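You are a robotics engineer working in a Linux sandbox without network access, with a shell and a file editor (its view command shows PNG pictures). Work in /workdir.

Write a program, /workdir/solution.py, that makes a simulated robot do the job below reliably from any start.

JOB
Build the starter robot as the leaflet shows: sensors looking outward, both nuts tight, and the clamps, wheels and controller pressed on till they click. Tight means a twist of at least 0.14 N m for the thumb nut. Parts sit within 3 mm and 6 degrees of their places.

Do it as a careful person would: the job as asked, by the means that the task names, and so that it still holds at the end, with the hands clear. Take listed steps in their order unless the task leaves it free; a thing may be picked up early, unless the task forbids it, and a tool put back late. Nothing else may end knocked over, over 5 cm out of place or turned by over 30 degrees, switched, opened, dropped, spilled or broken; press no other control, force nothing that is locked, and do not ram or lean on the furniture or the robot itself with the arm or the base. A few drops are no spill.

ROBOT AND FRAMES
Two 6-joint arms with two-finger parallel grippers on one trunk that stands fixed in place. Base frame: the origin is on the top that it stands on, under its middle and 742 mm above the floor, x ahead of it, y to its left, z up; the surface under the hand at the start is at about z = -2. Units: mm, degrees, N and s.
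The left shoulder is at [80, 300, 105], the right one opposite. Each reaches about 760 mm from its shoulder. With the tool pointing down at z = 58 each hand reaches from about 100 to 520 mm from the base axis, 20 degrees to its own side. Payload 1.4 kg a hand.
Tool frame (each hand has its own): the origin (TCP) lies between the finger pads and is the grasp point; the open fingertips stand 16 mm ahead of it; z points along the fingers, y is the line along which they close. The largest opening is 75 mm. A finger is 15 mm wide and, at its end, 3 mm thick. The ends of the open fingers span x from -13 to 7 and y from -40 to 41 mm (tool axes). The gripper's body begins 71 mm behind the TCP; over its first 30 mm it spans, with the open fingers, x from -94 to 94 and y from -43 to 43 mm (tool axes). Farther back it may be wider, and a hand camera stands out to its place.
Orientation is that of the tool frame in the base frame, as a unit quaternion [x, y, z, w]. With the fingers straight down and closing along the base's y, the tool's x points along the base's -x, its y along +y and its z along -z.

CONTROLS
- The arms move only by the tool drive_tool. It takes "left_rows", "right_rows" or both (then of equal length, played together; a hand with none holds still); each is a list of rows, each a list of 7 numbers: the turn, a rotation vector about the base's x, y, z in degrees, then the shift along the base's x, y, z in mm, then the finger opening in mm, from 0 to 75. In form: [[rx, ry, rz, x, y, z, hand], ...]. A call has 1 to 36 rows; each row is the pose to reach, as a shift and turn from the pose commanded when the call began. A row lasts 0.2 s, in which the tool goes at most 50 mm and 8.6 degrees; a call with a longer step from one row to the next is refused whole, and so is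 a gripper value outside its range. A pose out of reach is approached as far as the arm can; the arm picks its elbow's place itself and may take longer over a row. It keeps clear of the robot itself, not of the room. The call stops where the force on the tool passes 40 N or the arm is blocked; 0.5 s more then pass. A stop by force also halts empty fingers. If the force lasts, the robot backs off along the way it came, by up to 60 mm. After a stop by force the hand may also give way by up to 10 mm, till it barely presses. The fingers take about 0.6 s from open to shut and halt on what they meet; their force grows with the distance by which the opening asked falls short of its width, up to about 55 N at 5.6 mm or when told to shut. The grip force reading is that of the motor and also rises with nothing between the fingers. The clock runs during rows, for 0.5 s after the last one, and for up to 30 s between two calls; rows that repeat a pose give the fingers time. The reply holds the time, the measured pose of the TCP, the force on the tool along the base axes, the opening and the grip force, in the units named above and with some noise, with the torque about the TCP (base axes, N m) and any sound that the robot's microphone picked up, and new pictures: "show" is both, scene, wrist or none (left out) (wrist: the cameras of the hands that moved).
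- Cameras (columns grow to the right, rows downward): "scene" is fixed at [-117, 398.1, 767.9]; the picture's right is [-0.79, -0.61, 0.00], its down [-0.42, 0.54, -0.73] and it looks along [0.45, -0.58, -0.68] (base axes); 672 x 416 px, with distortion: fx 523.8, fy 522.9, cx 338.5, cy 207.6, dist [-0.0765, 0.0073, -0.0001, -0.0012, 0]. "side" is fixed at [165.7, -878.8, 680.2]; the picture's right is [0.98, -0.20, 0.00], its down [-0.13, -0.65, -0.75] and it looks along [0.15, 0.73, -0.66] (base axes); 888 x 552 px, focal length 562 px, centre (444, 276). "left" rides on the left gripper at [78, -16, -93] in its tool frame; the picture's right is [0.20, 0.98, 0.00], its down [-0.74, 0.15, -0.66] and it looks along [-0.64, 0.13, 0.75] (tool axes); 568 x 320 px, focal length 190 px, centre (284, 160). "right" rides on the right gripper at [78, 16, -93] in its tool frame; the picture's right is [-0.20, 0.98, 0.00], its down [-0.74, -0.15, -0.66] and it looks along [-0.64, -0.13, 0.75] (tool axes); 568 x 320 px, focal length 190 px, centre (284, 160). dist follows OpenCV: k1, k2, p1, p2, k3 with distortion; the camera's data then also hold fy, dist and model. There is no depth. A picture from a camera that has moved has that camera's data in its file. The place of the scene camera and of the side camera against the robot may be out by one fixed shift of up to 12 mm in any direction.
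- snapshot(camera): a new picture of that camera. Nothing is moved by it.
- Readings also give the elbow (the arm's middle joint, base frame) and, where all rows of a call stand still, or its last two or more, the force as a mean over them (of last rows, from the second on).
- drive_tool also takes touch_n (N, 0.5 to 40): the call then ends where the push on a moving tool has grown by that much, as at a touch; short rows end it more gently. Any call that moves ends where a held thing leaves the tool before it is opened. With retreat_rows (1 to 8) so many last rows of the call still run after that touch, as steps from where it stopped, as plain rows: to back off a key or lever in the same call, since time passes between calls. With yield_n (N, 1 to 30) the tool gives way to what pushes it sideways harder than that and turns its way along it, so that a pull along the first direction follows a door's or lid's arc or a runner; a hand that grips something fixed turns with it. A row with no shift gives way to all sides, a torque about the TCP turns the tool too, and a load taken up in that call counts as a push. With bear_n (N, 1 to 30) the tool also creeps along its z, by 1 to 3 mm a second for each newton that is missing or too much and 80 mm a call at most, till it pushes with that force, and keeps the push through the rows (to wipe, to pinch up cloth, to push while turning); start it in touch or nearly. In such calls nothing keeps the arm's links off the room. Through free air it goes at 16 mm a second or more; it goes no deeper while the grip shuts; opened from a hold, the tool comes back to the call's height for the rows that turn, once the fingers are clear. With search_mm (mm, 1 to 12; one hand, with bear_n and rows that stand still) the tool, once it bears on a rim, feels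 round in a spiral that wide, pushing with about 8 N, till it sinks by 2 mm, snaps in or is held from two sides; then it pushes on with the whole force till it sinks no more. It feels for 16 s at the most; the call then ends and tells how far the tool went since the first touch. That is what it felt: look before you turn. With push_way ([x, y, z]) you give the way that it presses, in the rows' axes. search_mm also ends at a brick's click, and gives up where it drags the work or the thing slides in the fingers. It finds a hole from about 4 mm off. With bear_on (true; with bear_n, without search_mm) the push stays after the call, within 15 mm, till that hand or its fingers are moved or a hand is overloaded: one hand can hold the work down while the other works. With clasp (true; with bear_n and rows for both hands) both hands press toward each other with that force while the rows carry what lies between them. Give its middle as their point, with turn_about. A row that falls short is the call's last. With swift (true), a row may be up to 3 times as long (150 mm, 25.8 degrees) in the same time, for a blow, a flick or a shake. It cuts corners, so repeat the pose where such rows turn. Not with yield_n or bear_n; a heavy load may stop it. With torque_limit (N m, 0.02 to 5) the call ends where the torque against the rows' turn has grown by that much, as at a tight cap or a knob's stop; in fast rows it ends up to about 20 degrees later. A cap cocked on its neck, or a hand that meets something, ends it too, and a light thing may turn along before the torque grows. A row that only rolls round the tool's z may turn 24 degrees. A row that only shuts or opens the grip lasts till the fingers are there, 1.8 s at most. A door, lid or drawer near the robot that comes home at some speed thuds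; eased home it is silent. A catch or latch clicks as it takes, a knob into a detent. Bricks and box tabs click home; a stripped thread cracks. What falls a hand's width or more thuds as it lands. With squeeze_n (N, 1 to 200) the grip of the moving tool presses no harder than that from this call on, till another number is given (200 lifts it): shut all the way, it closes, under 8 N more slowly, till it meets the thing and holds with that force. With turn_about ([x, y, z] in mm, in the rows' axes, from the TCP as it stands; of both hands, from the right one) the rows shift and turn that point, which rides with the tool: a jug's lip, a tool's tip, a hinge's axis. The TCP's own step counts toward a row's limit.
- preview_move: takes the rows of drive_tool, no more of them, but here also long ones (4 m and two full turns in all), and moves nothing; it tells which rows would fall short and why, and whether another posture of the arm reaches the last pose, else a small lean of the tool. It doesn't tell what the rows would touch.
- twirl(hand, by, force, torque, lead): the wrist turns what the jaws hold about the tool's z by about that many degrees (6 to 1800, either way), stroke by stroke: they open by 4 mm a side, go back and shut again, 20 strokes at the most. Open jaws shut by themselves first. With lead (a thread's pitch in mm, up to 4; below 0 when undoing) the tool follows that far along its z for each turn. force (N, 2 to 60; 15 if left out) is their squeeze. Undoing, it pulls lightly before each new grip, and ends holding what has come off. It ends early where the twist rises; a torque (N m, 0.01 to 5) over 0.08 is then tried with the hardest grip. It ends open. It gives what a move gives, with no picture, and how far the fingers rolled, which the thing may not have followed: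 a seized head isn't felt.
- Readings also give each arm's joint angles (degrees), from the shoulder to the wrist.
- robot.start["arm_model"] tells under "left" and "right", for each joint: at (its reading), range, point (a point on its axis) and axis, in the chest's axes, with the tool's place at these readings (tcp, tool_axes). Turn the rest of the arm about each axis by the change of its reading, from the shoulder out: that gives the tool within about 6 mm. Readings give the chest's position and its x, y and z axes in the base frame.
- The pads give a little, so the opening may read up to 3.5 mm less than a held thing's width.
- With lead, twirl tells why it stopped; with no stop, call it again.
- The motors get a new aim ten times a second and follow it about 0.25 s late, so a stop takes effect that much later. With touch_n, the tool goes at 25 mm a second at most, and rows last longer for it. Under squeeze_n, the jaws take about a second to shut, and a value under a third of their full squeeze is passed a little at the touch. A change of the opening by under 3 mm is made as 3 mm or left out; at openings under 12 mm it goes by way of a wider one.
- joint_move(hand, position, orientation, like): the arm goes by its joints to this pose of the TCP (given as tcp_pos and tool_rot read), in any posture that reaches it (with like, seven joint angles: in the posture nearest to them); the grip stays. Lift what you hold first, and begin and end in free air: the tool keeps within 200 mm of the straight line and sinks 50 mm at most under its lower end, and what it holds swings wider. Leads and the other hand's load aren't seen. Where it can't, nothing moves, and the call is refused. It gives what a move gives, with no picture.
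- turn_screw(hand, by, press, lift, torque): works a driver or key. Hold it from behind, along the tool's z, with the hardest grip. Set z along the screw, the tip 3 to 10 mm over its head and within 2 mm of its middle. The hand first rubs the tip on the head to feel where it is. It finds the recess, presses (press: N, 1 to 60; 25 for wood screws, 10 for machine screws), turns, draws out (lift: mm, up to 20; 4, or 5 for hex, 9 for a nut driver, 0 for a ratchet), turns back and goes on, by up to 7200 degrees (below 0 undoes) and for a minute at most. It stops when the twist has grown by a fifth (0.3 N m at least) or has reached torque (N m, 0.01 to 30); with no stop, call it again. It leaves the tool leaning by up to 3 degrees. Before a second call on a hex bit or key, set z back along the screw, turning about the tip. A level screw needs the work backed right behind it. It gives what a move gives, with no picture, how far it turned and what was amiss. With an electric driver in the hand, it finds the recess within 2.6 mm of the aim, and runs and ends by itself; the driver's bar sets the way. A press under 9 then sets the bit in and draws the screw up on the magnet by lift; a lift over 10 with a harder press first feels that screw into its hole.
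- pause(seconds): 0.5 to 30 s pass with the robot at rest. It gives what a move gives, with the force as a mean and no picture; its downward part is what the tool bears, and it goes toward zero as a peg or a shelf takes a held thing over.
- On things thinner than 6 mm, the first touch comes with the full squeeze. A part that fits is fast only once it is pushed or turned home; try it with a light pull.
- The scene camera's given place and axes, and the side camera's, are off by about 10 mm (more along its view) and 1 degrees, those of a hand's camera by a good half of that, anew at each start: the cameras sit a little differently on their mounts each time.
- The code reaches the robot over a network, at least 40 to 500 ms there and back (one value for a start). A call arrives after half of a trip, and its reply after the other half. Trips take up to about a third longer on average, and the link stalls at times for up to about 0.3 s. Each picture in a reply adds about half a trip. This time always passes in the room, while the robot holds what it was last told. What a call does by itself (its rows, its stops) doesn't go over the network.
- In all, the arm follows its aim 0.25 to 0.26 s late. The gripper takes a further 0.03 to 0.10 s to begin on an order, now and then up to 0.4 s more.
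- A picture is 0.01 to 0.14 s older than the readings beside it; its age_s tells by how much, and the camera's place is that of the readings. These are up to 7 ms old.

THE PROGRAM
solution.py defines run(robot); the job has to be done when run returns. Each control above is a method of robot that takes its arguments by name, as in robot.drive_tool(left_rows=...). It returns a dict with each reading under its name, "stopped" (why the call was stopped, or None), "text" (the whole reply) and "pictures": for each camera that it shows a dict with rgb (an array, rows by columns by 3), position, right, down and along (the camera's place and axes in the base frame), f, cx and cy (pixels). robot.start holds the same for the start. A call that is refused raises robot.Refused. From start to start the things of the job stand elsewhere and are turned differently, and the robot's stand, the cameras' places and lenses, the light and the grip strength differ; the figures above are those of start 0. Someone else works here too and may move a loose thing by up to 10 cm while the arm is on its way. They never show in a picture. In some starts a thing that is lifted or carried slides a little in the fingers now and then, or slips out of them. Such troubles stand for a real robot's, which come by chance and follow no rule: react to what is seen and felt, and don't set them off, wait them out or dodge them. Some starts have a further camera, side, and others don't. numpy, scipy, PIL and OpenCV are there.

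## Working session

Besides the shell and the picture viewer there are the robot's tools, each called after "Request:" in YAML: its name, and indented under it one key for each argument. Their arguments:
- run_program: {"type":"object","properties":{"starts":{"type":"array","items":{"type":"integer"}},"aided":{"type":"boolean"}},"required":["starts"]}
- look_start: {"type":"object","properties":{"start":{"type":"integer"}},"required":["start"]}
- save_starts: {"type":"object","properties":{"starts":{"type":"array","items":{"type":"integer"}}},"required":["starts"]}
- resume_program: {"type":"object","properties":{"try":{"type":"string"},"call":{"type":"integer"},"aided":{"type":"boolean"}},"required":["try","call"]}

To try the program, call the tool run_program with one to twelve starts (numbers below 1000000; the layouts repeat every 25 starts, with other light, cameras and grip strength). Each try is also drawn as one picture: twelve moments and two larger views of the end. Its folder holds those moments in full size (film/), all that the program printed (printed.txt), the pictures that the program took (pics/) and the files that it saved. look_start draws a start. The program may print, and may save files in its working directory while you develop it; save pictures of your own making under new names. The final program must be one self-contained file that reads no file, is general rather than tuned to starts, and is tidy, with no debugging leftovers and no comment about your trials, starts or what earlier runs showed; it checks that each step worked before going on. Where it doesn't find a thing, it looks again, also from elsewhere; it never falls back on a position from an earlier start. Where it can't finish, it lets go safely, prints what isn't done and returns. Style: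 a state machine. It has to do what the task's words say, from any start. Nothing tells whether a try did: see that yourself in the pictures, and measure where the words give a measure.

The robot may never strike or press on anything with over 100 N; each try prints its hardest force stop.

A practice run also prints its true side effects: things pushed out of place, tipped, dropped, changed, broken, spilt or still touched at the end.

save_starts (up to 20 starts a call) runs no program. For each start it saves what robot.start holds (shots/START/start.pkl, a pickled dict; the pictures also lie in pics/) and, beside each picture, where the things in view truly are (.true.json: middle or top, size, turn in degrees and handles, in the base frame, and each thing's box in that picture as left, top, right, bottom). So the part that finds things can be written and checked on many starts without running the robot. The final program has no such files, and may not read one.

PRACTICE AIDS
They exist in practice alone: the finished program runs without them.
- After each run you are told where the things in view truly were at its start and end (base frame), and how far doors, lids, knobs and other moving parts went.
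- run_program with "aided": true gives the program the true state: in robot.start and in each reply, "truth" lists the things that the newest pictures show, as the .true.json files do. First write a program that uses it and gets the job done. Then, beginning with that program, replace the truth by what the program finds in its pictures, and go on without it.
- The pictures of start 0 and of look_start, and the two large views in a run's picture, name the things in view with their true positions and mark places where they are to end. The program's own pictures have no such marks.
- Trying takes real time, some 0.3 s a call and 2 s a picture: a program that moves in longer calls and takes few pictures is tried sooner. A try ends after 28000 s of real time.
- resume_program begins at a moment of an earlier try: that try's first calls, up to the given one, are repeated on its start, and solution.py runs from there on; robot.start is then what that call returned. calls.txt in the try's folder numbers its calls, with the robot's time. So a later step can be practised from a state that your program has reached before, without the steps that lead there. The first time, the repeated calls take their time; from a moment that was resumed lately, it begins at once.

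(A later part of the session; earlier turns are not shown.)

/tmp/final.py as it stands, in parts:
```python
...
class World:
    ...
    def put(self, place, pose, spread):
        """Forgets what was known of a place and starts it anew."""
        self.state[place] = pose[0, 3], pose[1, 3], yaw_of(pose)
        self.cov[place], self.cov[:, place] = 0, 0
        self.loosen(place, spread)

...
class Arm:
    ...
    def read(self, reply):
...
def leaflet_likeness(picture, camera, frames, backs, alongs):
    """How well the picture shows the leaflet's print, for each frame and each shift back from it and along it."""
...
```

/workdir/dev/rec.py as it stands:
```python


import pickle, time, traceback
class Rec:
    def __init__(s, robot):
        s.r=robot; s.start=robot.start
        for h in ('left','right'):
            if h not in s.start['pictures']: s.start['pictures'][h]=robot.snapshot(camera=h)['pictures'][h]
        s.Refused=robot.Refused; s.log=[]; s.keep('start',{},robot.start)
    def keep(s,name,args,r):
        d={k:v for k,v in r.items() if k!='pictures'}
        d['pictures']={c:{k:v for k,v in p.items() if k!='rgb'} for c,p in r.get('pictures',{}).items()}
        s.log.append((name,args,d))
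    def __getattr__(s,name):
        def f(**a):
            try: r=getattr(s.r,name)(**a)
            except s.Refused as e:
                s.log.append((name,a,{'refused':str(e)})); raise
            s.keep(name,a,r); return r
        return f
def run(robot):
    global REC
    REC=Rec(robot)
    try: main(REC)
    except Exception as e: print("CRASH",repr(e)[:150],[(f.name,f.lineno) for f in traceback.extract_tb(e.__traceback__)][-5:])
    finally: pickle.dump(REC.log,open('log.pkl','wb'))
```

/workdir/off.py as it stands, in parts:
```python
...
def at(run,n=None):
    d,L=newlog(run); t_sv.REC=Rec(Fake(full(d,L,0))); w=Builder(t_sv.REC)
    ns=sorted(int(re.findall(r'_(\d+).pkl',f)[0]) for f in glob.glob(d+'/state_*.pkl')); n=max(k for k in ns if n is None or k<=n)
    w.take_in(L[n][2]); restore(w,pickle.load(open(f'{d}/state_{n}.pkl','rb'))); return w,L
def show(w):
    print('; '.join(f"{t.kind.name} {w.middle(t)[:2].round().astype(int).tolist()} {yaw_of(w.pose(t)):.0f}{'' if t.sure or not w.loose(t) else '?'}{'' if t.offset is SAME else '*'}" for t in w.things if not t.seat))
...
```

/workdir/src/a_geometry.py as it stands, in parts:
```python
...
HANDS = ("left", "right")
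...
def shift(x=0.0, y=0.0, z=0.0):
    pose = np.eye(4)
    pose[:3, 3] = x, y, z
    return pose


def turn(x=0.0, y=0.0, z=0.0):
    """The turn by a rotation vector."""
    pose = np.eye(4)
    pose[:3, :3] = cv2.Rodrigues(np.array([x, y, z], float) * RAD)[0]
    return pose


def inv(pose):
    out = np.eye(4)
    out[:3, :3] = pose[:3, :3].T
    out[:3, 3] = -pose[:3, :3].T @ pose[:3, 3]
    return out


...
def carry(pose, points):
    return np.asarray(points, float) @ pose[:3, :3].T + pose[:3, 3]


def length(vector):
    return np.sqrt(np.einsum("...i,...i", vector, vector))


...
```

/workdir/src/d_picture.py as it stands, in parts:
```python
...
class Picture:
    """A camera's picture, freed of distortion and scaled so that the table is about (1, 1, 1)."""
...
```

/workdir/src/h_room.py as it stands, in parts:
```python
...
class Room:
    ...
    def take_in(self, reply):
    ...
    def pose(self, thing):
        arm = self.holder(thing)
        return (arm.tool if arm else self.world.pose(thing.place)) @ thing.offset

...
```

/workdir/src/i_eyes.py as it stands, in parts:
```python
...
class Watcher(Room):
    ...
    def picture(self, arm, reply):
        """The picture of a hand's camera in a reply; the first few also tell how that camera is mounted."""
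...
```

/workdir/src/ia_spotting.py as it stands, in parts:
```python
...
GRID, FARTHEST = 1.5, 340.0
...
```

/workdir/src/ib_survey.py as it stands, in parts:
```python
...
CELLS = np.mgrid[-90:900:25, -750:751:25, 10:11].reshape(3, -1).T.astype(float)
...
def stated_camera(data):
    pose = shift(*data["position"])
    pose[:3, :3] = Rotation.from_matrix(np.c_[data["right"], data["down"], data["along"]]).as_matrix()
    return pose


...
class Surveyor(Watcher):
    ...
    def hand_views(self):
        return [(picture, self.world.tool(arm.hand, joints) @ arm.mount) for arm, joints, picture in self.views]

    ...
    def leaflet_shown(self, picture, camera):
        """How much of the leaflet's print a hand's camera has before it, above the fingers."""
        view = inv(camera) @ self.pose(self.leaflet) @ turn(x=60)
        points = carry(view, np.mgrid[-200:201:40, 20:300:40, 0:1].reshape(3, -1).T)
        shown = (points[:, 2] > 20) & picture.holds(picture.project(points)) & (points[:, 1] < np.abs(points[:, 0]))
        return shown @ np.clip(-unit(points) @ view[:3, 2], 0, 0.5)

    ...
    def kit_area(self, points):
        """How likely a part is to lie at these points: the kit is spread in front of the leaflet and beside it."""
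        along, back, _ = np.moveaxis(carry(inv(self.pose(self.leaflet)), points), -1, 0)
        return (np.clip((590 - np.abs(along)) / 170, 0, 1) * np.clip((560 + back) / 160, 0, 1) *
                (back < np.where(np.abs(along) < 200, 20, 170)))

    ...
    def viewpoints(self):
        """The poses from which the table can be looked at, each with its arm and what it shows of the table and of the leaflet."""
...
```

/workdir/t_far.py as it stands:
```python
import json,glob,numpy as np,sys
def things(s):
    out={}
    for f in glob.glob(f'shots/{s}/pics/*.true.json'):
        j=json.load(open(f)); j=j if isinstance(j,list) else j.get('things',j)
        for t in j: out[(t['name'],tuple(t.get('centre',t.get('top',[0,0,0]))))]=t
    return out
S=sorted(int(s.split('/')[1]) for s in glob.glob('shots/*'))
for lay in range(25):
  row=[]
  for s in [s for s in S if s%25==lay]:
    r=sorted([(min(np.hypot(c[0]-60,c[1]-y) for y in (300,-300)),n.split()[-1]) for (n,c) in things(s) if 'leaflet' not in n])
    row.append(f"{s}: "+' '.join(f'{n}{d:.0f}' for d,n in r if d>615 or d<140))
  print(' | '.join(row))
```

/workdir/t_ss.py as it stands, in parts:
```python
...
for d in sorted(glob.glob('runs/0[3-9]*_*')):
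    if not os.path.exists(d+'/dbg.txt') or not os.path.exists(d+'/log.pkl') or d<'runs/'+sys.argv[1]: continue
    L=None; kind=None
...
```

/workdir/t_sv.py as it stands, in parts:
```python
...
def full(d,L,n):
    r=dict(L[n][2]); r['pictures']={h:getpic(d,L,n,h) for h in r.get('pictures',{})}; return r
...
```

```bash
cd /workdir && python3 t_far.py | cut -c1-330 | grep -E "[a-z][0-9]{3}"
```

```text
4: spacer681 | 29: spacer681 | 204: spacer681 | 229: spacer681 | 254: nut137 | 500004: spacer681
6: wheel118 | 31: wheel118 | 206: battery636 | 231: wheel118 | 256: wheel118
7: spacer650 spacer676 sensor754 clamp803 nut832 sensor880 sensor883 | 32:  | 57:  | 82: spacer650 spacer676 sensor754 clamp803 nut832 sensor880 sensor883 | 207:  | 232: spacer650 spacer676 sensor754 clamp803 nut832 sensor880 sensor883 | 257:  | 1007: spacer650 spacer676 sensor754 clamp803 nut832 sensor880 sensor883
9: spacer137 board649 motor663 clamp692 wheel715 spacer751 | 34: wheel109 | 209: spacer137 board649 motor663 clamp692 wheel715 spacer751 | 234: wheel109 | 259: wheel109 | 1009: wheel109
11: spacer127 | 36: clamp127 | 211: clamp127 | 236: spacer127
12: motor123 | 37: nut700 | 212: motor123 | 237: motor123
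14: spacer637 sensor703 | 39: motor137 | 214: motor137 | 239: spacer637 sensor703 | 500014: motor137
16:  | 41: wheel137 | 216:  | 241: 
17: sensor130 | 42: sensor130 | 217: sensor130 | 242: sensor130
18:  | 43:  | 218:  | 243: spacer682 clamp685 board730 wheel735 spacer755
23: battery117 nut118 | 48:  | 223:  | 248: 
24: wheel656 clamp692 battery706 | 49: wheel656 clamp692 battery706 | 224: clamp682 | 249: wheel656 clamp692 battery706 | 500024: wheel656 clamp692 battery706
```

```bash
cd /workdir && cat > t_a.py <<'E'
from off import *
w,L=at('057_start124',147); show(w)
P=np.array([731,176,5.]); print('kit',w.kit_area(P), carry(inv(w.pose(w.leaflet)),P))
i=length(CELLS-P).argmin(); print('unseen',w.unseen[i],'shown',w.shown[i],w.odd[i])
vs=w.viewpoints(); print(len(vs))
for a,t,s in sorted(vs,key=lambda v:-v[2][i])[:6]: print(a.hand,t[:3,3].round(),(t@a.mount)[:3,3].round(),round(s[i],2))
print(FARTHEST)
E
python3 t_a.py; cat src/ia_spotting.py
```

```text
leaflet [654, -5] -140; nut [474, 194] 3; chassis [411, 24] 41; deck [610, 174] -171; sensor [301, -3] -103; strip [169, -66] 39; wheel [174, 28] -136; nut [201, 141] 2; sensor [328, 132] 176; controller [336, 256] 155; spacer [292, 237] 4; spacer [300, 159] -16; spacer [260, 118] -7; wheel [432, 326] 45?; battery [520, 340] 169; spacer [85, 162] 10; sensor [88, -55] -43
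kit 1.0 [-175.5    5.8    9.1]
unseen 3.6884809006454238 shown 0.0 0.0
343
left [180. 420. 105.] [246. 390. 193.] 0.0
left [180. 420. 105.] [199. 350. 193.] 0.0
left [180. 420. 105.] [108. 413. 193.] 0.0
left [180. 420. 105.] [128. 471. 193.] 0.0
left [237. 477. 105.] [303. 447. 193.] 0.0
left [237. 477. 105.] [256. 407. 193.] 0.0
340.0
# ------------------------------------------------------------------ spotting parts in a picture

GRID, FARTHEST = 1.5, 340.0


def square(reach):
    """The steps to all cells of a grid that are at most so many rows and columns away."""
    return np.mgrid[-reach:reach + 1, -reach:reach + 1].reshape(2, -1)


@dataclass(eq=False)
class Find:
    """A part that a picture seems to show: how it rests, its pose in the camera, and how well it fits."""
    kind: Kind
    rest: np.ndarray
    pose: np.ndarray
    fit: float
    support: float = 0.0
    hue: float = 0.0
    shown: float = 0.0
    lead: float = 0.0

    @property
    def score(self):
        return self.support + 0.5 * self.hue + 0.3 * self.fit - 0.08 * (self.rest is not SAME)

    @property
    def middle(self):
        return carry(self.pose, self.kind.solid.middle)


class Overhead:
    """A picture redrawn on a level grid just over the table, in tones against the bare table around."""

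    def __init__(self, picture, camera, table, scene, area):
        self.picture, self.camera, self.table, self.scene = picture, camera, table, scene
        steps = np.arange(-FARTHEST - 60, FARTHEST + 60, GRID)
        self.points = np.dstack(np.meshgrid(steps + camera[0, 3], steps + camera[1, 3], table + 10, indexing="ij"))
        seen = carry(inv(camera), self.points)
        pixels = picture.project(seen)
        self.rays = seen / np.maximum(seen[..., 2:], 1)
        self.area = area(self.points)
        free = picture.holds(pixels) & (length(seen) < FARTHEST + 60) & (self.area > 0.1)
        free[free] = render(scene, self.rays[free], camera[2, :3])[0] < 0
        self.free = ndimage.binary_erosion(free, iterations=2)
        tone = tones(np.maximum(picture.sample(pixels), 0))
        bare = (self.free & (length(tone[..., 1:] - 0.04) < 0.16) & (tone[..., 0] > -1.2)).astype(np.float32)[..., None]
        around = cv2.blur(tone * bare, (71, 71)) / (cv2.blur(bare, (71, 71))[..., None] + 1e-4)
        filled = np.clip(np.where(bare, tone, around) * 100 + 160, 0, 255).astype(np.uint8)
        self.tone = tone - (cv2.medianBlur(filled, 31).astype(np.float32) - 159.5) / 100
        light = self.tone[..., 0]
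        detail = cv2.GaussianBlur((light - cv2.GaussianBlur(light, None, 2)) ** 2, None, 1.5)
        hue = length(self.tone[..., 1:])
        self.oddness = (light / np.where(light > 0, 0.12, 0.3)) ** 2 + (hue / 0.09) ** 2 + np.minimum(detail / 0.035 ** 2, 4)
        self.layers = np.dstack([self.tone, np.minimum(self.oddness, 8), self.free]).reshape(-1, 5).T.astype(np.float32, order="C")

    def gain(self, cells, expected):
        """Up to 1, how much better than the bare table an expected tone explains these cells; light and gloss may alter it."""
        light, red, yellow, oddness, free = self.layers.take(cells[0] * len(self.free) + cells[1], axis=1, mode="clip")
        misfit = (((light - expected[..., 0]) / 0.42) ** 2 +
                  ((red - expected[..., 1]) ** 2 + (yellow - expected[..., 2]) ** 2) / (0.09 + 0.3 * length(expected[..., 1:])) ** 2)
        return np.clip((oddness - 2 - misfit) / 4, -0.5, 1) * free

    def shows(self, point):
        """From 0 to 1, how plainly a part at this point of the camera's frame would be seen."""
        eye, way = self.camera[:3, 3], self.camera[:3, :3] @ point
        ground = eye + way * (self.points[0, 0, 2] - eye[2]) / way[2]
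        x, y = ((ground - self.points[0, 0])[:2] / GRID).astype(int).clip(8, len(self.free) - 8)
        return self.free[x - 8:x + 8, y - 8:y + 8].all() * np.clip((FARTHEST - length(point)) / 120, 0, 1)

    def clutter(self, points):
        """For each point, the shares of the table round it that don't look bare, and that are shown at all."""
        near = self.free & (length(self.points - self.camera[:3, 3]) < FARTHEST)
        shares = cv2.blur(np.dstack([near & (self.oddness > 4), near]).astype(np.float32), (17, 17))
        return shares[tuple(((points - self.points[0, 0])[:, :2] / GRID).astype(int).clip(0, len(near) - 1).T)].T

    def seeds(self, kind, upset):
        """The cells round which most has the colours that this kind shows from above, or any of its colours if it is upset."""
        colours = {colour for _, colour in kind.solid.pieces} if upset else kind.colours
        odd, likeness = np.nonzero(self.free & (self.oddness > 2)), np.zeros(self.free.shape, np.float32)
        likeness[odd] = np.max([self.gain(odd, tones(np.array(colour))) for colour in colours], 0).clip(0)
        size = kind.solid.radius / GRID
        likeness = cv2.GaussianBlur(likeness, None, size / 3.5)
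        peaks = np.argwhere((likeness == cv2.dilate(likeness, np.ones((int(size) + 4,) * 2))) & (likeness > 0.14))
        alike, shown = (cv2.blur(layer, (int(4 * size) | 1,) * 2) for layer in (likeness, self.free.astype(np.float32)))
        stands_out = likeness * self.area ** 2 - 1.3 * alike / (shown + 0.01)
        return sorted(peaks, key=lambda cell: -stands_out[tuple(cell)])[:kind.count + 4 + 3 * upset]

    def template(self, kind, pose, seed, stride, reach):
        """The cells near a seed that a part at this pose in the camera covers, and its tones there."""
        patch = np.clip(seed[:, None] + stride * square(reach), 0, len(self.free) - 1)
        owner, _, colour = render([(kind.solid, pose)], self.rays[tuple(patch)], self.camera[2, :3])
        return patch[:, owner == 0], tones(colour[owner == 0]).astype(np.float32)

    def on_table(self, kind, rest, yaw, ray):
        """The pose in the camera of a part that rests on the table with its middle on this ray."""
        level, eye, way = turn(z=yaw) @ rest, self.camera[:3, 3], self.camera[:3, :3] @ ray
        middle = carry(level, kind.solid.middle)
        return inv(self.camera) @ shift(*(eye + way * (self.table + middle[2] - eye[2]) / way[2] - middle)) @ level

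    def match(self, kind, rest, yaw, seed):
        """The best place near a seed for a part that rests and is turned like this; a black one's seed may lie on its edge."""
        stride = max(round(kind.solid.radius / 16), 1)
        cells, expected = self.template(kind, self.on_table(kind, rest, yaw, self.rays[tuple(seed)]), seed, stride, 18)
        span = 8 if BLACK in kind.colours else 5
        moves = np.clip(seed[:, None] + stride * square(span), 0, len(self.free) - 1) - seed[:, None]
        gains = self.gain(cells[:, None] + moves[..., None], expected).sum(1)
        ray = self.rays[tuple(seed + moves[:, gains.argmax()])]
        return Find(kind, rest, self.on_table(kind, rest, yaw, ray), gains.max() / (len(expected) + 10))

    def refine(self, find, seed):
        """Fits the edges of a find, and measures how far its hues agree and how much of it is shown."""
        solid = find.kind.solid
        about = restep(shift(*-carry(self.camera, find.middle)) @ self.camera @ find.pose)
        spread = np.array([1.5, 1.5, 7, solid.radius / 9, solid.radius / 9, 3])
        seen = sight(self.picture, [(solid, find.pose), *self.scene], 0, self.camera[2, :3], about * spread ** 2 @ about.T)
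        find.pose, find.support = seen.pose, min(seen.support, 1.35 * seen.weakest) * seen.count / (seen.count + 4)
        cells, expected = self.template(find.kind, find.pose, seed, 1, int(1.5 * solid.radius))
        free = self.free[tuple(cells)]
        one, other = (tone[free, 1:] * np.minimum(1.5 * np.exp(tone[free, :1]), 1) for tone in (expected, self.tone[tuple(cells)]))
        find.hue = 1 - 2 * ((one - other) ** 2).sum() / ((one ** 2).sum() + (other ** 2).sum() + 0.02 * len(one) + 1e-6)
        find.shown = free.sum() / (len(free) + 1)
        return find

    def finds(self, kind, rests):
        """The best find at each seed, with its lead over other ways in which the part might lie there."""
        for seed in self.seeds(kind, len(rests) > 1):
            peaks = []
            for rest in rests:
                ring = [self.match(kind, rest, yaw, seed) for yaw in np.arange(0, kind.period(rest), 15)]
                top = np.argmax([find.fit for find in ring])
                tops = [find for index, find in enumerate(ring) if find.fit >= max(ring[index - 1].fit, ring[index + 1 - len(ring)].fit)]
                if ring[top].fit > 0.12:
                    peaks += {*sorted(tops, key=lambda find: -find.fit)[:3], ring[top - len(ring) // 2]}
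            peaks.sort(key=lambda find: -find.fit)
            if max((self.refine(find, seed).support for find in peaks[:2 * len(rests)]), default=0) > 0.15:
                peaks = peaks[:2 * len(rests)] + [self.refine(find, seed) for find in peaks[2 * len(rests):]]
                best, *others = sorted(peaks, key=lambda find: -find.score)
                rivals = [find.score for find in others if kind.turned(inv(best.pose) @ find.pose) > 25]
                best.lead = min(best.score - max(rivals, default=0), 0.3)
                yield best
```

View /workdir/runs/057_start124/film.png

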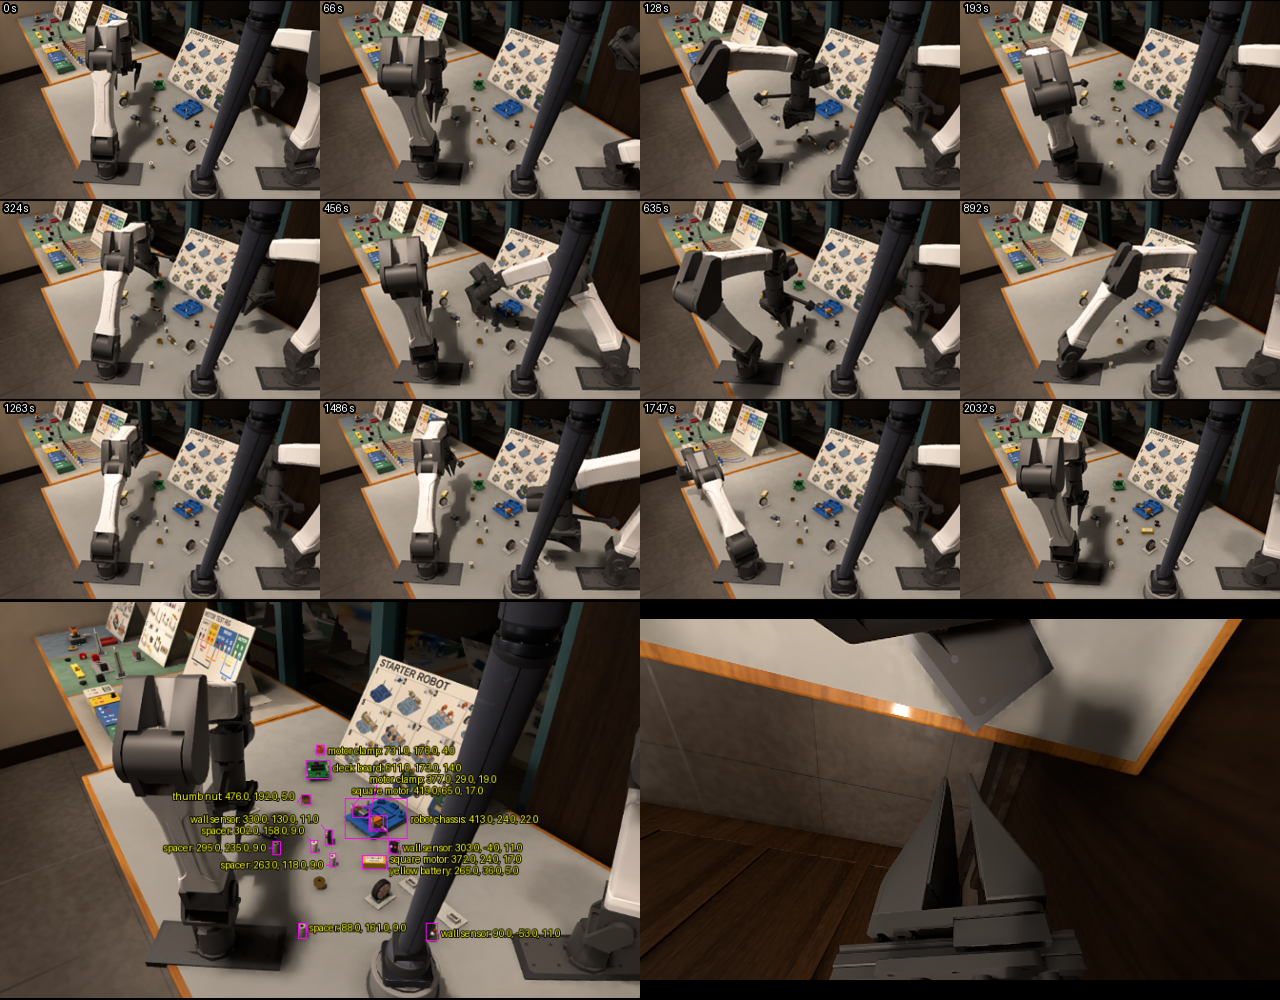

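```bash
cd /workdir && cat src/ia_leaflet.py; ls t_*leaf* t_lf* 2>/dev/null; for r in runs/05[3-7]_start*; do echo -n "$(basename $r) "; python3 d.py $(basename $r) 0 80 2>/dev/null | grep " leaflet \[" | awk '{printf "%s | ", $0}' | sed 's/leaflet//g' | cut -c1-200; echo; done 2>&1 | grep "\[" | tail -42
```

```text
# ------------------------------------------------------------------ finding the leaflet, which the arms have to keep clear of


def leaflet_ink(across, up):
    """How dark the print is at points of the sheet: its title and its twelve drawings."""
    ink = 0.25 * (np.abs(across + 80) < 113) * (np.abs(up - 286) < 11)
    for index, (y, x) in enumerate(itertools.product((215, 126, 46), (-150, -50, 50, 150))):
        radius, darkness = {0: (30, 0.75), 10: (37, 0.7), 11: (35, 0.7)}.get(index, (30, 0.36))
        ink = ink + darkness * np.clip((radius - np.hypot(across - x, up - y)) / 16 + 0.5, 0, 1)
    return ink


def leaflet_likeness(picture, camera, frames, backs, alongs):
    """How well the picture shows the leaflet's print, for each frame and each shift back from it and along it."""
    across, up = np.meshgrid(np.arange(alongs[0] - 250, alongs[-1] + 250, 10.0), np.arange(5, 300, 10.0))
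    on_sheet = across.ravel() - alongs[:, None]
    inks, sheets = leaflet_ink(on_sheet, up.ravel()).T.astype(np.float32), (np.abs(on_sheet.T) < 210).astype(np.float32)
    red = cv2.GaussianBlur(picture.rgb[..., 0], None, 1.5)

    def likeness(frame):
        view = inv(camera) @ frame
        points = carry(view @ turn(x=60), np.dstack([across, up, 0 * up])) + backs[:, None, None, None] * view[:3, 1]
        strips = cv2.remap(red, np.vstack(picture.project(points)).astype(np.float32), None, cv2.INTER_LINEAR)
        paper = cv2.morphologyEx(strips, cv2.MORPH_CLOSE, np.ones((1, 11)))
        dark, lit = (values.reshape(len(backs), -1) for values in (1 - strips / (paper + 0.01), np.clip(3 * paper - 0.9, 0, 1)))
        count, darks, ink = lit @ sheets + 1, lit * dark @ sheets, lit @ inks
        shared = np.maximum(lit * dark @ inks - darks * ink / count, 0)
        fit = shared ** 2 / (lit * dark ** 2 @ sheets - darks ** 2 / count + 1) / (lit @ inks ** 2 - ink ** 2 / count + 1)
        return count * fit ** 2 * (carry(turn(x=-60), inv(view)[:3, 3])[2] + 0.87 * backs > 40)[:, None]

    return np.array([likeness(frame) for frame in frames])


def find_leaflet(views, near=None):
    """The leaflet's pose on the table, from (picture, camera) pairs; anywhere, or near a pose."""
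    if near is None:
        frames, backs, alongs = [turn(z=yaw) for yaw in range(-210, 31, 4)], np.arange(0, 750, 12.0), np.arange(-720, 721, 12.0)
    else:
        frames, backs, alongs = [near @ turn(z=yaw) for yaw in range(-10, 11)], np.arange(-60, 61, 4.0), np.arange(-60, 61, 4.0)
    scores = sum(leaflet_likeness(picture, camera, frames, backs, alongs) for picture, camera in views)
    frame, back, along = np.unravel_index(scores.argmax(), scores.shape)
    return frames[frame] @ shift(alongs[along], backs[back]), scores.max()


t_leaf.py
054_start88 9  [563.7 94.9] -137 104  | 14  [569.9 94.9] -133 204  | 20  [566.9 103.3] -134 301  | 53  [567. 97.6] -134 383  | 
055_start75 7  [ 514.9 -186.1] -82 339  | 10  [ 531.3 -188.2] -83 412  | 15  [ 528. -192.8] -80 471  | 19  [ 532.7 -196. ] -80 431  | 
055_start76 15  [469.1 -59.5] -48 182  | 19  [483.2 -62.8] -47 350  | 23  [485.9 -65.8] -47 298  | 35  [466.1 -68.6] -45 607  | 
055_start77 7  [468.6 59.9] -26 167  | 10  [455.4 34.9] -36 302  | 14  [455.4 34.9] -38 366  | 23  [452.8 31.7] -39 493  | 
055_start78 9  [486.1 8.4] -136 473  | 12  [477.7 11.4] -136 547  | 17  [480.6 14.1] -136 631  | 
055_start79 7  [550. 80.9] -130 326  | 10  [543.6 91.8] -131 567  | 16  [540.9 88.8] -132 627  | 37  [546.5 89. ] -133 668  | 
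055_start80 8  [ 449.8 -181.3] -87 360  | 11  [ 461.8 -177.3] -90 396  | 17  [ 453.8 -177.9] -86 406  | 50  [ 457.7 -173.8] -88 823  | 
055_start81 9  [530.9 44.8] -127 247  | 13  [515.7 51.2] -127 401  | 17  [510.1 50.4] -127 409  | 27  [518.1 54.4] -127 467  | 
055_start83 7  [456. 154.] -95 276  | 11  [453.9 134.1] -96 354  | 13  [453.4 130.1] -97 513  | 
055_start85 7  [511.8 42.6] -43 188  | 10  [484.4 29.3] -41 283  | 18  [484.4 29.3] -41 362  | 27  [497.9 38.8] -41 282  | 
055_start86 7  [500.1 33.9] -82 325  | 11  [500.6 30. ] -83 393  | 16  [501. 26.] -84 418  | 
055_start87 9  [478.7 7.5] -39 422  | 13  [478.7 7.5] -38 394  | 14  [478.7 7.5] -37 394  | 
055_start88 9  [556.1 91.4] -132 60  | 11  [575.8 89.4] -133 221  | 20  [567.2 91.9] -133 223  | 41  [567.1 97.6] -134 342  | 
057_start100 7  [ 515.2 -189.9] -81 339  | 10  [ 523.7 -192.4] -80 367  | 14  [ 532.3 -195. ] -80 492  | 
057_start124 11  [597.9 61.5] -141 161  | 15  [598.5 67.2] -141 244  | 20  [599. 72.8] -140 293  | 50  [592.9 67.6] -140 150  | 
057_start89 7  [466.2 26.8] -41 142  | 13  [462.8 35.1] -41 477  | 18  [468.4 35.5] -41 495  | 22  [468.4 35.5] -40 475  | 
057_start90 9  [490.5 17.6] -40 348  | 12  [487.9 14.6] -41 504  | 16  [490.9 11.9] -41 572  | 
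057_start91 6  [529.9 108.9] -87 487  | 10  [525.6 116.7] -88 592  | 14  [529.6 116.9] -88 572  | 16  [529.5 120.9] -88 554  | 
057_start92 9  [444.4 -41.5] -140 188  | 15  [430.7 -37.2] -141 229  | 17  [430.7 -37.2] -140 264  | 
057_start93 7  [550. 119.2] -7 277  | 10  [558.3 122.5] -5 398  | 14  [563.3 142.3] -3 378  | 59  [558.5 130.6] -4 534  | 
057_start94 7  [540. 24.] -90 312  | 11  [539.8 20. ] -93 404  | 15  [543.6 15.8] -93 517  | 25  [547.3 7.7] -92 500  | 
057_start95 8  [495.3 -16.2] -131 335  | 13  [489.9 -22.1] -133 377  | 21  [484.4 -33.5] -134 615  | 22  [481.6 -36.3] -135 795  | 
057_start96 8  [506.7 -11.1] -135 497  | 13  [498.2 -14. ] -134 602  | 19  [503.9 -14. ] -135 590  | 34  [483.5 -7. ] -131 764  | 
057_start97 5  [550. 28.5] -83 166  | 8  [538.9 19.3] -84 343  | 13  [527.5 13.8] -83 368  | 17  [531.5 14.3] -83 353  | 
057_start98 4  [532.9 51. ] -94 660  | 9  [532.6 47. ] -94 727  | 13  [532.9 51. ] -94 840  | 15  [532.9 51. ] -94 671  | 
```

```bash
cd /workdir && cat t_sv.py | head -40; cat dev/aid.py | head -70; cat exp/b2.py exp/lim.py
```

```text
# t_sv.py RUN... : replay the first survey, keep all finds with their errors in /tmp/sv_RUN.pkl
from tl import *
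import time
exec(open('dev/rec.py').read()); exec(open('dev/aid.py').read())
def full(d,L,n):
    r=dict(L[n][2]); r['pictures']={h:getpic(d,L,n,h) for h in r.get('pictures',{})}; return r
class Fake:
    Refused=Exception
    def __init__(s,r): s.start=r
OUT=[]
_f=Overhead.finds
def finds(s,kind,rests):
    for f in _f(s,kind,rests):
        m=carry(s.camera,f.middle); e=min([length(m[:2]-p[:2]) for k,p in KNOWN if k==kind.name],default=999)
        OUT.append(dict(run=run,n=N()-1,k=kind.name,m=m,sup=f.support,hue=f.hue,shown=f.shown,e=e,dist=length(f.middle),lead=f.lead)); yield f
Overhead.finds=finds
if __name__=='__main__':
  for run in sys.argv[1:]:
    d,L=newlog(run); REC=Rec(Fake(full(d,L,0))); w=Surveyor(REC); OUT.clear()
    last=min(int(re.findall(r'_(\d+).pkl',f)[0]) for f in glob.glob(d+'/state_*.pkl')); s=pickle.load(open(f'{d}/state_{last}.pkl','rb'))
    x,y,a=[s['state'][t[1]] for t in s['things'] if t[0]=='leaflet'][0]
    KNOWN=[(t[0],s['state'][t[1]]) for t in s['things'] if t[5]>1.4]+[(NAMES[t['name']],np.array(t['centre'])) for e in L[:last] for t in e[2].get('truth',[]) if t['name'] in NAMES]
    w.leaflet=w.add(KINDS['leaflet'],SAME,shift(x,y)@turn(z=a),0)
    for n,(nm,a,r) in enumerate(L[:last+1]):
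        if 'refused' in r: continue
        w.take_in(r); REC.log.append(L[n])
        for arm in w.arms:
            if a.get('show')=='wrist' and arm.hand in r['pictures']: w.scan(arm,full(d,L,n))
    report(w); pickle.dump((OUT,getattr(w,'odd',None),getattr(w,'shown',None),[(t.kind.name,w.pose(t)) for t in w.things]),open(f'/tmp/sv{os.environ.get("TAG","")}_{run}.pkl','wb'))
np.set_printoptions(precision=1,suppress=True,linewidth=200)
TRUE={'robot chassis':('chassis',0),'motor clamp':('clamp',180),'wall sensor':('sensor',0),'drive wheel':('wheel',197),'spacer':('spacer',0),'thumb nut':('nut',0),'yellow battery':('battery',0),'deck board':('deck',0),'square motor':('motor',0)}
def note(**k): REC.log[-1][2].setdefault('notes',{}).update(k)
def N(): return len(REC.log)-1
_look=Watcher.look
def look(self,arm,reply,*wanted,**k):
    s=_look(self,arm,reply,*wanted,**k)
    note(**{'look':(arm.hand,arm.gap,arm.mount,[(t.kind.name,inv(arm.camera)@self.pose(t),s.get(t)) for t in self.things])})
    return s
Watcher.look=look
def from_truth(w,robot):
    for t in robot.start['truth']:
        if t['name'] in TRUE:
            n,y=TRUE[t['name']]; k=KINDS[n]
            th=w.add(k,SAME,shift(*t['centre'][:2])@turn(z=t['yaw']+y)@shift(*-k.solid.middle[:2]),(1,1,12 if n=='wheel' else 2))
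            if n=='chassis': w.chassis=th
    for arm in w.arms:
        w.find_mount(arm,[(Picture(robot.start['pictures'][arm.hand]),arm.gap,arm.camera[2,:3])])
def extra(reply):
    return ' | '.join(l for l in reply['text'].split('\n') if not re.match(r'clock|left_|right_|chest|\w+ joints allow|truth|pictures|stops so far',l))[:260]
NAMES={k:v[0] for k,v in TRUE.items()}
_scan=Surveyor.scan
def scan(self,arm,reply):
    _scan(self,arm,reply)
    note(**{'look':(arm.hand,arm.gap,arm.mount,[(t.kind.name,inv(arm.camera)@self.pose(t),None) for t in self.things])})
Surveyor.scan=scan
def report(w):
    T=[e[2]['truth'] for e in REC.log if 'truth' in e[2]]; out=[]
    for t in (T[-1] if T else []):
        if t['name'] not in NAMES: continue
        e=min([(length(w.middle(th)[:2]-t['centre'][:2])) for th in w.all_of(KINDS[NAMES[t['name']]])],default=999)
        out.append(f"{e:.0f}" if e<12 else f"{NAMES[t['name']]}{t['centre'][:2]}:{e:.0f}")
    print('err',*out,'| lack',[k.name for k in w.lacking([k for k in KINDS.values() if k.colours])],'unsure',[(t.kind.name,w.middle(t)[:2].round().tolist()) for t in w.things if w.loose(t) and not t.sure],'table',round(w.world.table,1))


LOG=open('dbg.txt','w') if __name__!='solution' and 'newlog' not in globals() else None
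def log(*a):
    if a[0]: print(N(),*a,file=LOG,flush=True)
def tilts(sts): return [round(np.arcsin((s.station.pose@s.twin@s.grasp.tool)[2,0])/RAD) for s in sts if hasattr(s.station,'pose')]
_take=Room.take_in
def take_in(self,reply):
    if N() and extra(reply): log('   >',extra(reply))
    return _take(self,reply)
Room.take_in=take_in
def snapshot(w):
    idx=lambda x,xs:next((i for i,y in enumerate(xs) if y is x),None)
    return dict(state=w.world.state,cov=w.world.cov,unseen=w.unseen,upset=[k.name for k in w.upset],
      things=[(t.kind.name,t.place,t.offset,idx(t.offset,t.kind.rests),idx(t.seat,SEATS),t.belief,t.lead,t.home,t in w.things,idx(w.holder(t),w.arms),t.screwed) for t in w.things+[f for f in w.fitted if f not in w.things]],
      arms=[(a.mount,a.command,a.opening,a.first_hold,a.held and idx(a.grasp,a.held.kind.grasps)) for a in w.arms])
def save(w):
    pickle.dump(snapshot(w),open(f'state_{N()}.pkl','wb')); note(world=(w.world.state,None,[(t.kind.name,t.place,t.offset) for t in w.things]))
def restore(w,s):
    w.world.state,w.world.cov,w.unseen,w.upset=s['state'],s['cov'],s['unseen'],{KINDS[k] for k in s['upset']}
    w.things=[]
    for k,p,o,r,se,b,l,h,known,arm,*more in s['things']:
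        t=Thing(KINDS[k],p,o if r is None else KINDS[k].rests[r],None if se is None else SEATS[se],b,l,h,*more)
        if known: w.things.append(t)
        if t.seat: w.fitted.append(t)
        if t.seat and h: t.offset=t.seat.pose
        if arm is not None: w.arms[arm].held=t
    w.leaflet=w.all_of(KINDS['leaflet'])[0]; w.views*=6
    for a,v in zip(w.arms,s['arms']):
        a.mount,a.command,a.opening,a.first_hold,g=v; a.samples*=6
        if a.held: a.grasp=a.held.kind.grasps[g]
STATES=[]
def resume(w):
    if STATES: restore(w,min(STATES,key=lambda s:sum(np.abs(v[1]-a.joints).sum() if v[1] is not None else 5 for v,a in zip(s['arms'],w.arms))))
    return bool(STATES)
def where(e): return [(f.name,f.lineno) for f in traceback.extract_tb(e.__traceback__)][1:5]
def truth(w,thing,stance=None):
def main(robot):
    w=Builder(robot)
    c=[t['centre'][:2] for t in robot.start.get('truth',[]) if 'chassis' in t['name']]
    if c and any(length(np.subtract(c[0],p))<3 for p in globals().get('LATE',[])):
        SEATS[:]=[s for s in SEATS if s.kind.name not in ('motor','clamp','wheel','sensor')]
    w.build(w.choose if resume(w) else w.orient)
    print('home',sum(t.home for t in w.fitted),'of',len(SEATS),'calls',N())
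_choose=Builder.choose
def choose(s): return _choose(s) if N()<LIMIT else save(s)
Builder.choose=choose
LIMIT=120
```

```bash
cd /workdir && cat > t_lf.py <<'E'
# t_lf.py RUNGLOB : leaflet refinement with a wide search along its width
from off import *
for d in sorted(glob.glob('runs/'+sys.argv[1])):
  run=d[5:]
  try:
    first=min(int(re.findall(r'_(\d+).pkl',f)[0]) for f in glob.glob(d+'/state_*.pkl'))
    w,L=at(run,first)
  except Exception as e: continue
  ls=[(int(m[0]),np.array(m[1].split(),float),float(m[2]),m[3]) for m in re.findall(r'(\d+) leaflet \[(.*?)\] (\S+) (\d+)',open(d+'/dbg.txt').read())]
  if not ls: continue
  w.views=w.views[:2]; ns=[0,0]
  for n,(nm,a,r) in enumerate(L[:first+1]):
    if 'refused' in r or not n: continue
    w.take_in(r)
    for arm in w.arms:
        if a.get('show') in('wrist','both') and arm.hand in r['pictures'] and arm.hand+'_rows' in a: w.views.append((arm,arm.joints,w.picture(arm,full(d,L,n)))); ns.append(n)
  allv=w.views; out=[]; final=w.pose(w.leaflet).copy()
  fixed=[(Picture(data),stated_camera(data)) for c,data in full(d,L,0)['pictures'].items() if c not in HANDS]
  def three(views,near):
    al=np.arange(-152,153,4.); sc=sum(leaflet_likeness(p,c,[near@turn(z=y) for y in range(-10,11,2)],np.arange(-60,61,6.),al) for p,c in views).max((0,1))
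    return '/'.join(f'{sc[np.abs(al-k)<50].max():.0f}' for k in (-100,0,100))
  for n,xy,yaw,sc in ls:
    w.views=[v for v,k in zip(allv,ns) if k<=n]; w.world.put(w.leaflet.place,shift(*xy)@turn(z=yaw),0)
    views=sorted(w.hand_views(),key=lambda v:-w.leaflet_shown(*v))
    out.append(three(views[:7],w.pose(w.leaflet)))
  print(run,'fixed',[three([f],final) for f in fixed],*out,'all',three(views[:20],final),flush=True)
E
(python3 t_lf.py '057_start*' > /tmp/a.txt 2>&1 &  python3 t_lf.py '055_start*' > /tmp/b.txt 2>&1; wait); cat /tmp/a.txt /tmp/b.txt | tail -30
```

```text
057_start100 fixed ['52/245/60', '35/255/66'] 126/311/68 126/387/95 149/475/115 all 149/480/115
057_start124 fixed ['140/227/217', '1/4/13'] 41/175/429 48/216/605 63/293/862 92/158/480 all 125/345/1258
057_start89 fixed ['76/331/102', '49/198/115'] 115/166/52 220/494/82 223/481/76 220/497/104 all 238/509/130
057_start90 fixed ['123/433/116', '81/432/86'] 149/349/70 164/530/83 161/581/91 all 161/592/96
057_start91 fixed ['24/23/15', '67/385/95'] 203/544/178 217/587/206 223/579/212 297/547/186 all 297/595/207
057_start92 fixed ['216/367/90', '194/396/285'] 128/254/149 153/265/150 147/271/152 all 148/272/152
057_start93 fixed ['285/601/198', '85/591/153'] 140/278/55 152/328/98 152/373/115 188/567/149 all 546/1558/495
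057_start94 fixed ['69/34/15', '145/459/117'] 159/318/111 164/403/144 188/497/157 225/491/145 all 307/793/203
057_start95 fixed ['202/586/59', '207/542/77'] 199/368/116 263/464/159 378/778/308 372/806/336 all 374/876/377
057_start96 fixed ['102/135/19', '63/146/12'] 279/566/144 298/624/159 301/668/175 328/736/161 all 392/986/291
057_start97 fixed ['166/528/116', '38/255/83'] 140/270/119 235/371/142 188/369/130 185/362/127 all 243/459/155
057_start98 fixed ['49/3/2', '172/503/63'] 307/640/229 324/737/268 342/845/337 339/678/249 all 440/1174/446
055_start75 fixed ['71/298/179', '48/287/72'] 131/349/89 156/440/123 148/459/145 151/434/135 all 152/433/138
055_start76 fixed ['11/93/58', '11/79/62'] 114/235/40 150/378/69 131/408/66 197/610/120 all 233/669/142
055_start77 fixed ['48/235/68', '93/458/110'] 150/285/124 166/465/167 166/465/167 174/467/135 all 174/486/171
055_start78 fixed ['185/404/53', '110/479/65'] 340/593/231 319/586/221 392/607/232 all 393/604/233
055_start79 fixed ['213/570/90', '104/334/44'] 258/479/160 283/580/177 323/591/221 350/643/209 all 375/690/228
055_start80 fixed ['25/206/68', '9/27/29'] 128/397/183 122/384/173 122/389/195 324/834/291 all 448/1338/387
055_start81 fixed ['442/497/116', '122/496/51'] 105/435/141 103/394/144 105/434/147 109/468/159 all 111/510/186
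055_start83 fixed ['101/401/108', '90/442/48'] 82/322/168 153/383/167 199/527/159 all 199/528/163
055_start85 fixed ['111/563/126', '15/89/76'] 62/234/100 76/269/97 76/322/119 59/262/126 all 60/263/126
055_start86 fixed ['47/442/115', '161/308/20'] 159/318/167 197/388/208 204/397/200 all 205/409/200
055_start87 fixed ['4/1/6', '191/477/329'] 205/426/146 205/420/147 205/426/146 all 205/425/146
055_start88 fixed ['55/235/184', '19/15/34'] 106/162/194 191/306/396 238/317/412 185/342/482 all 318/601/1121
```

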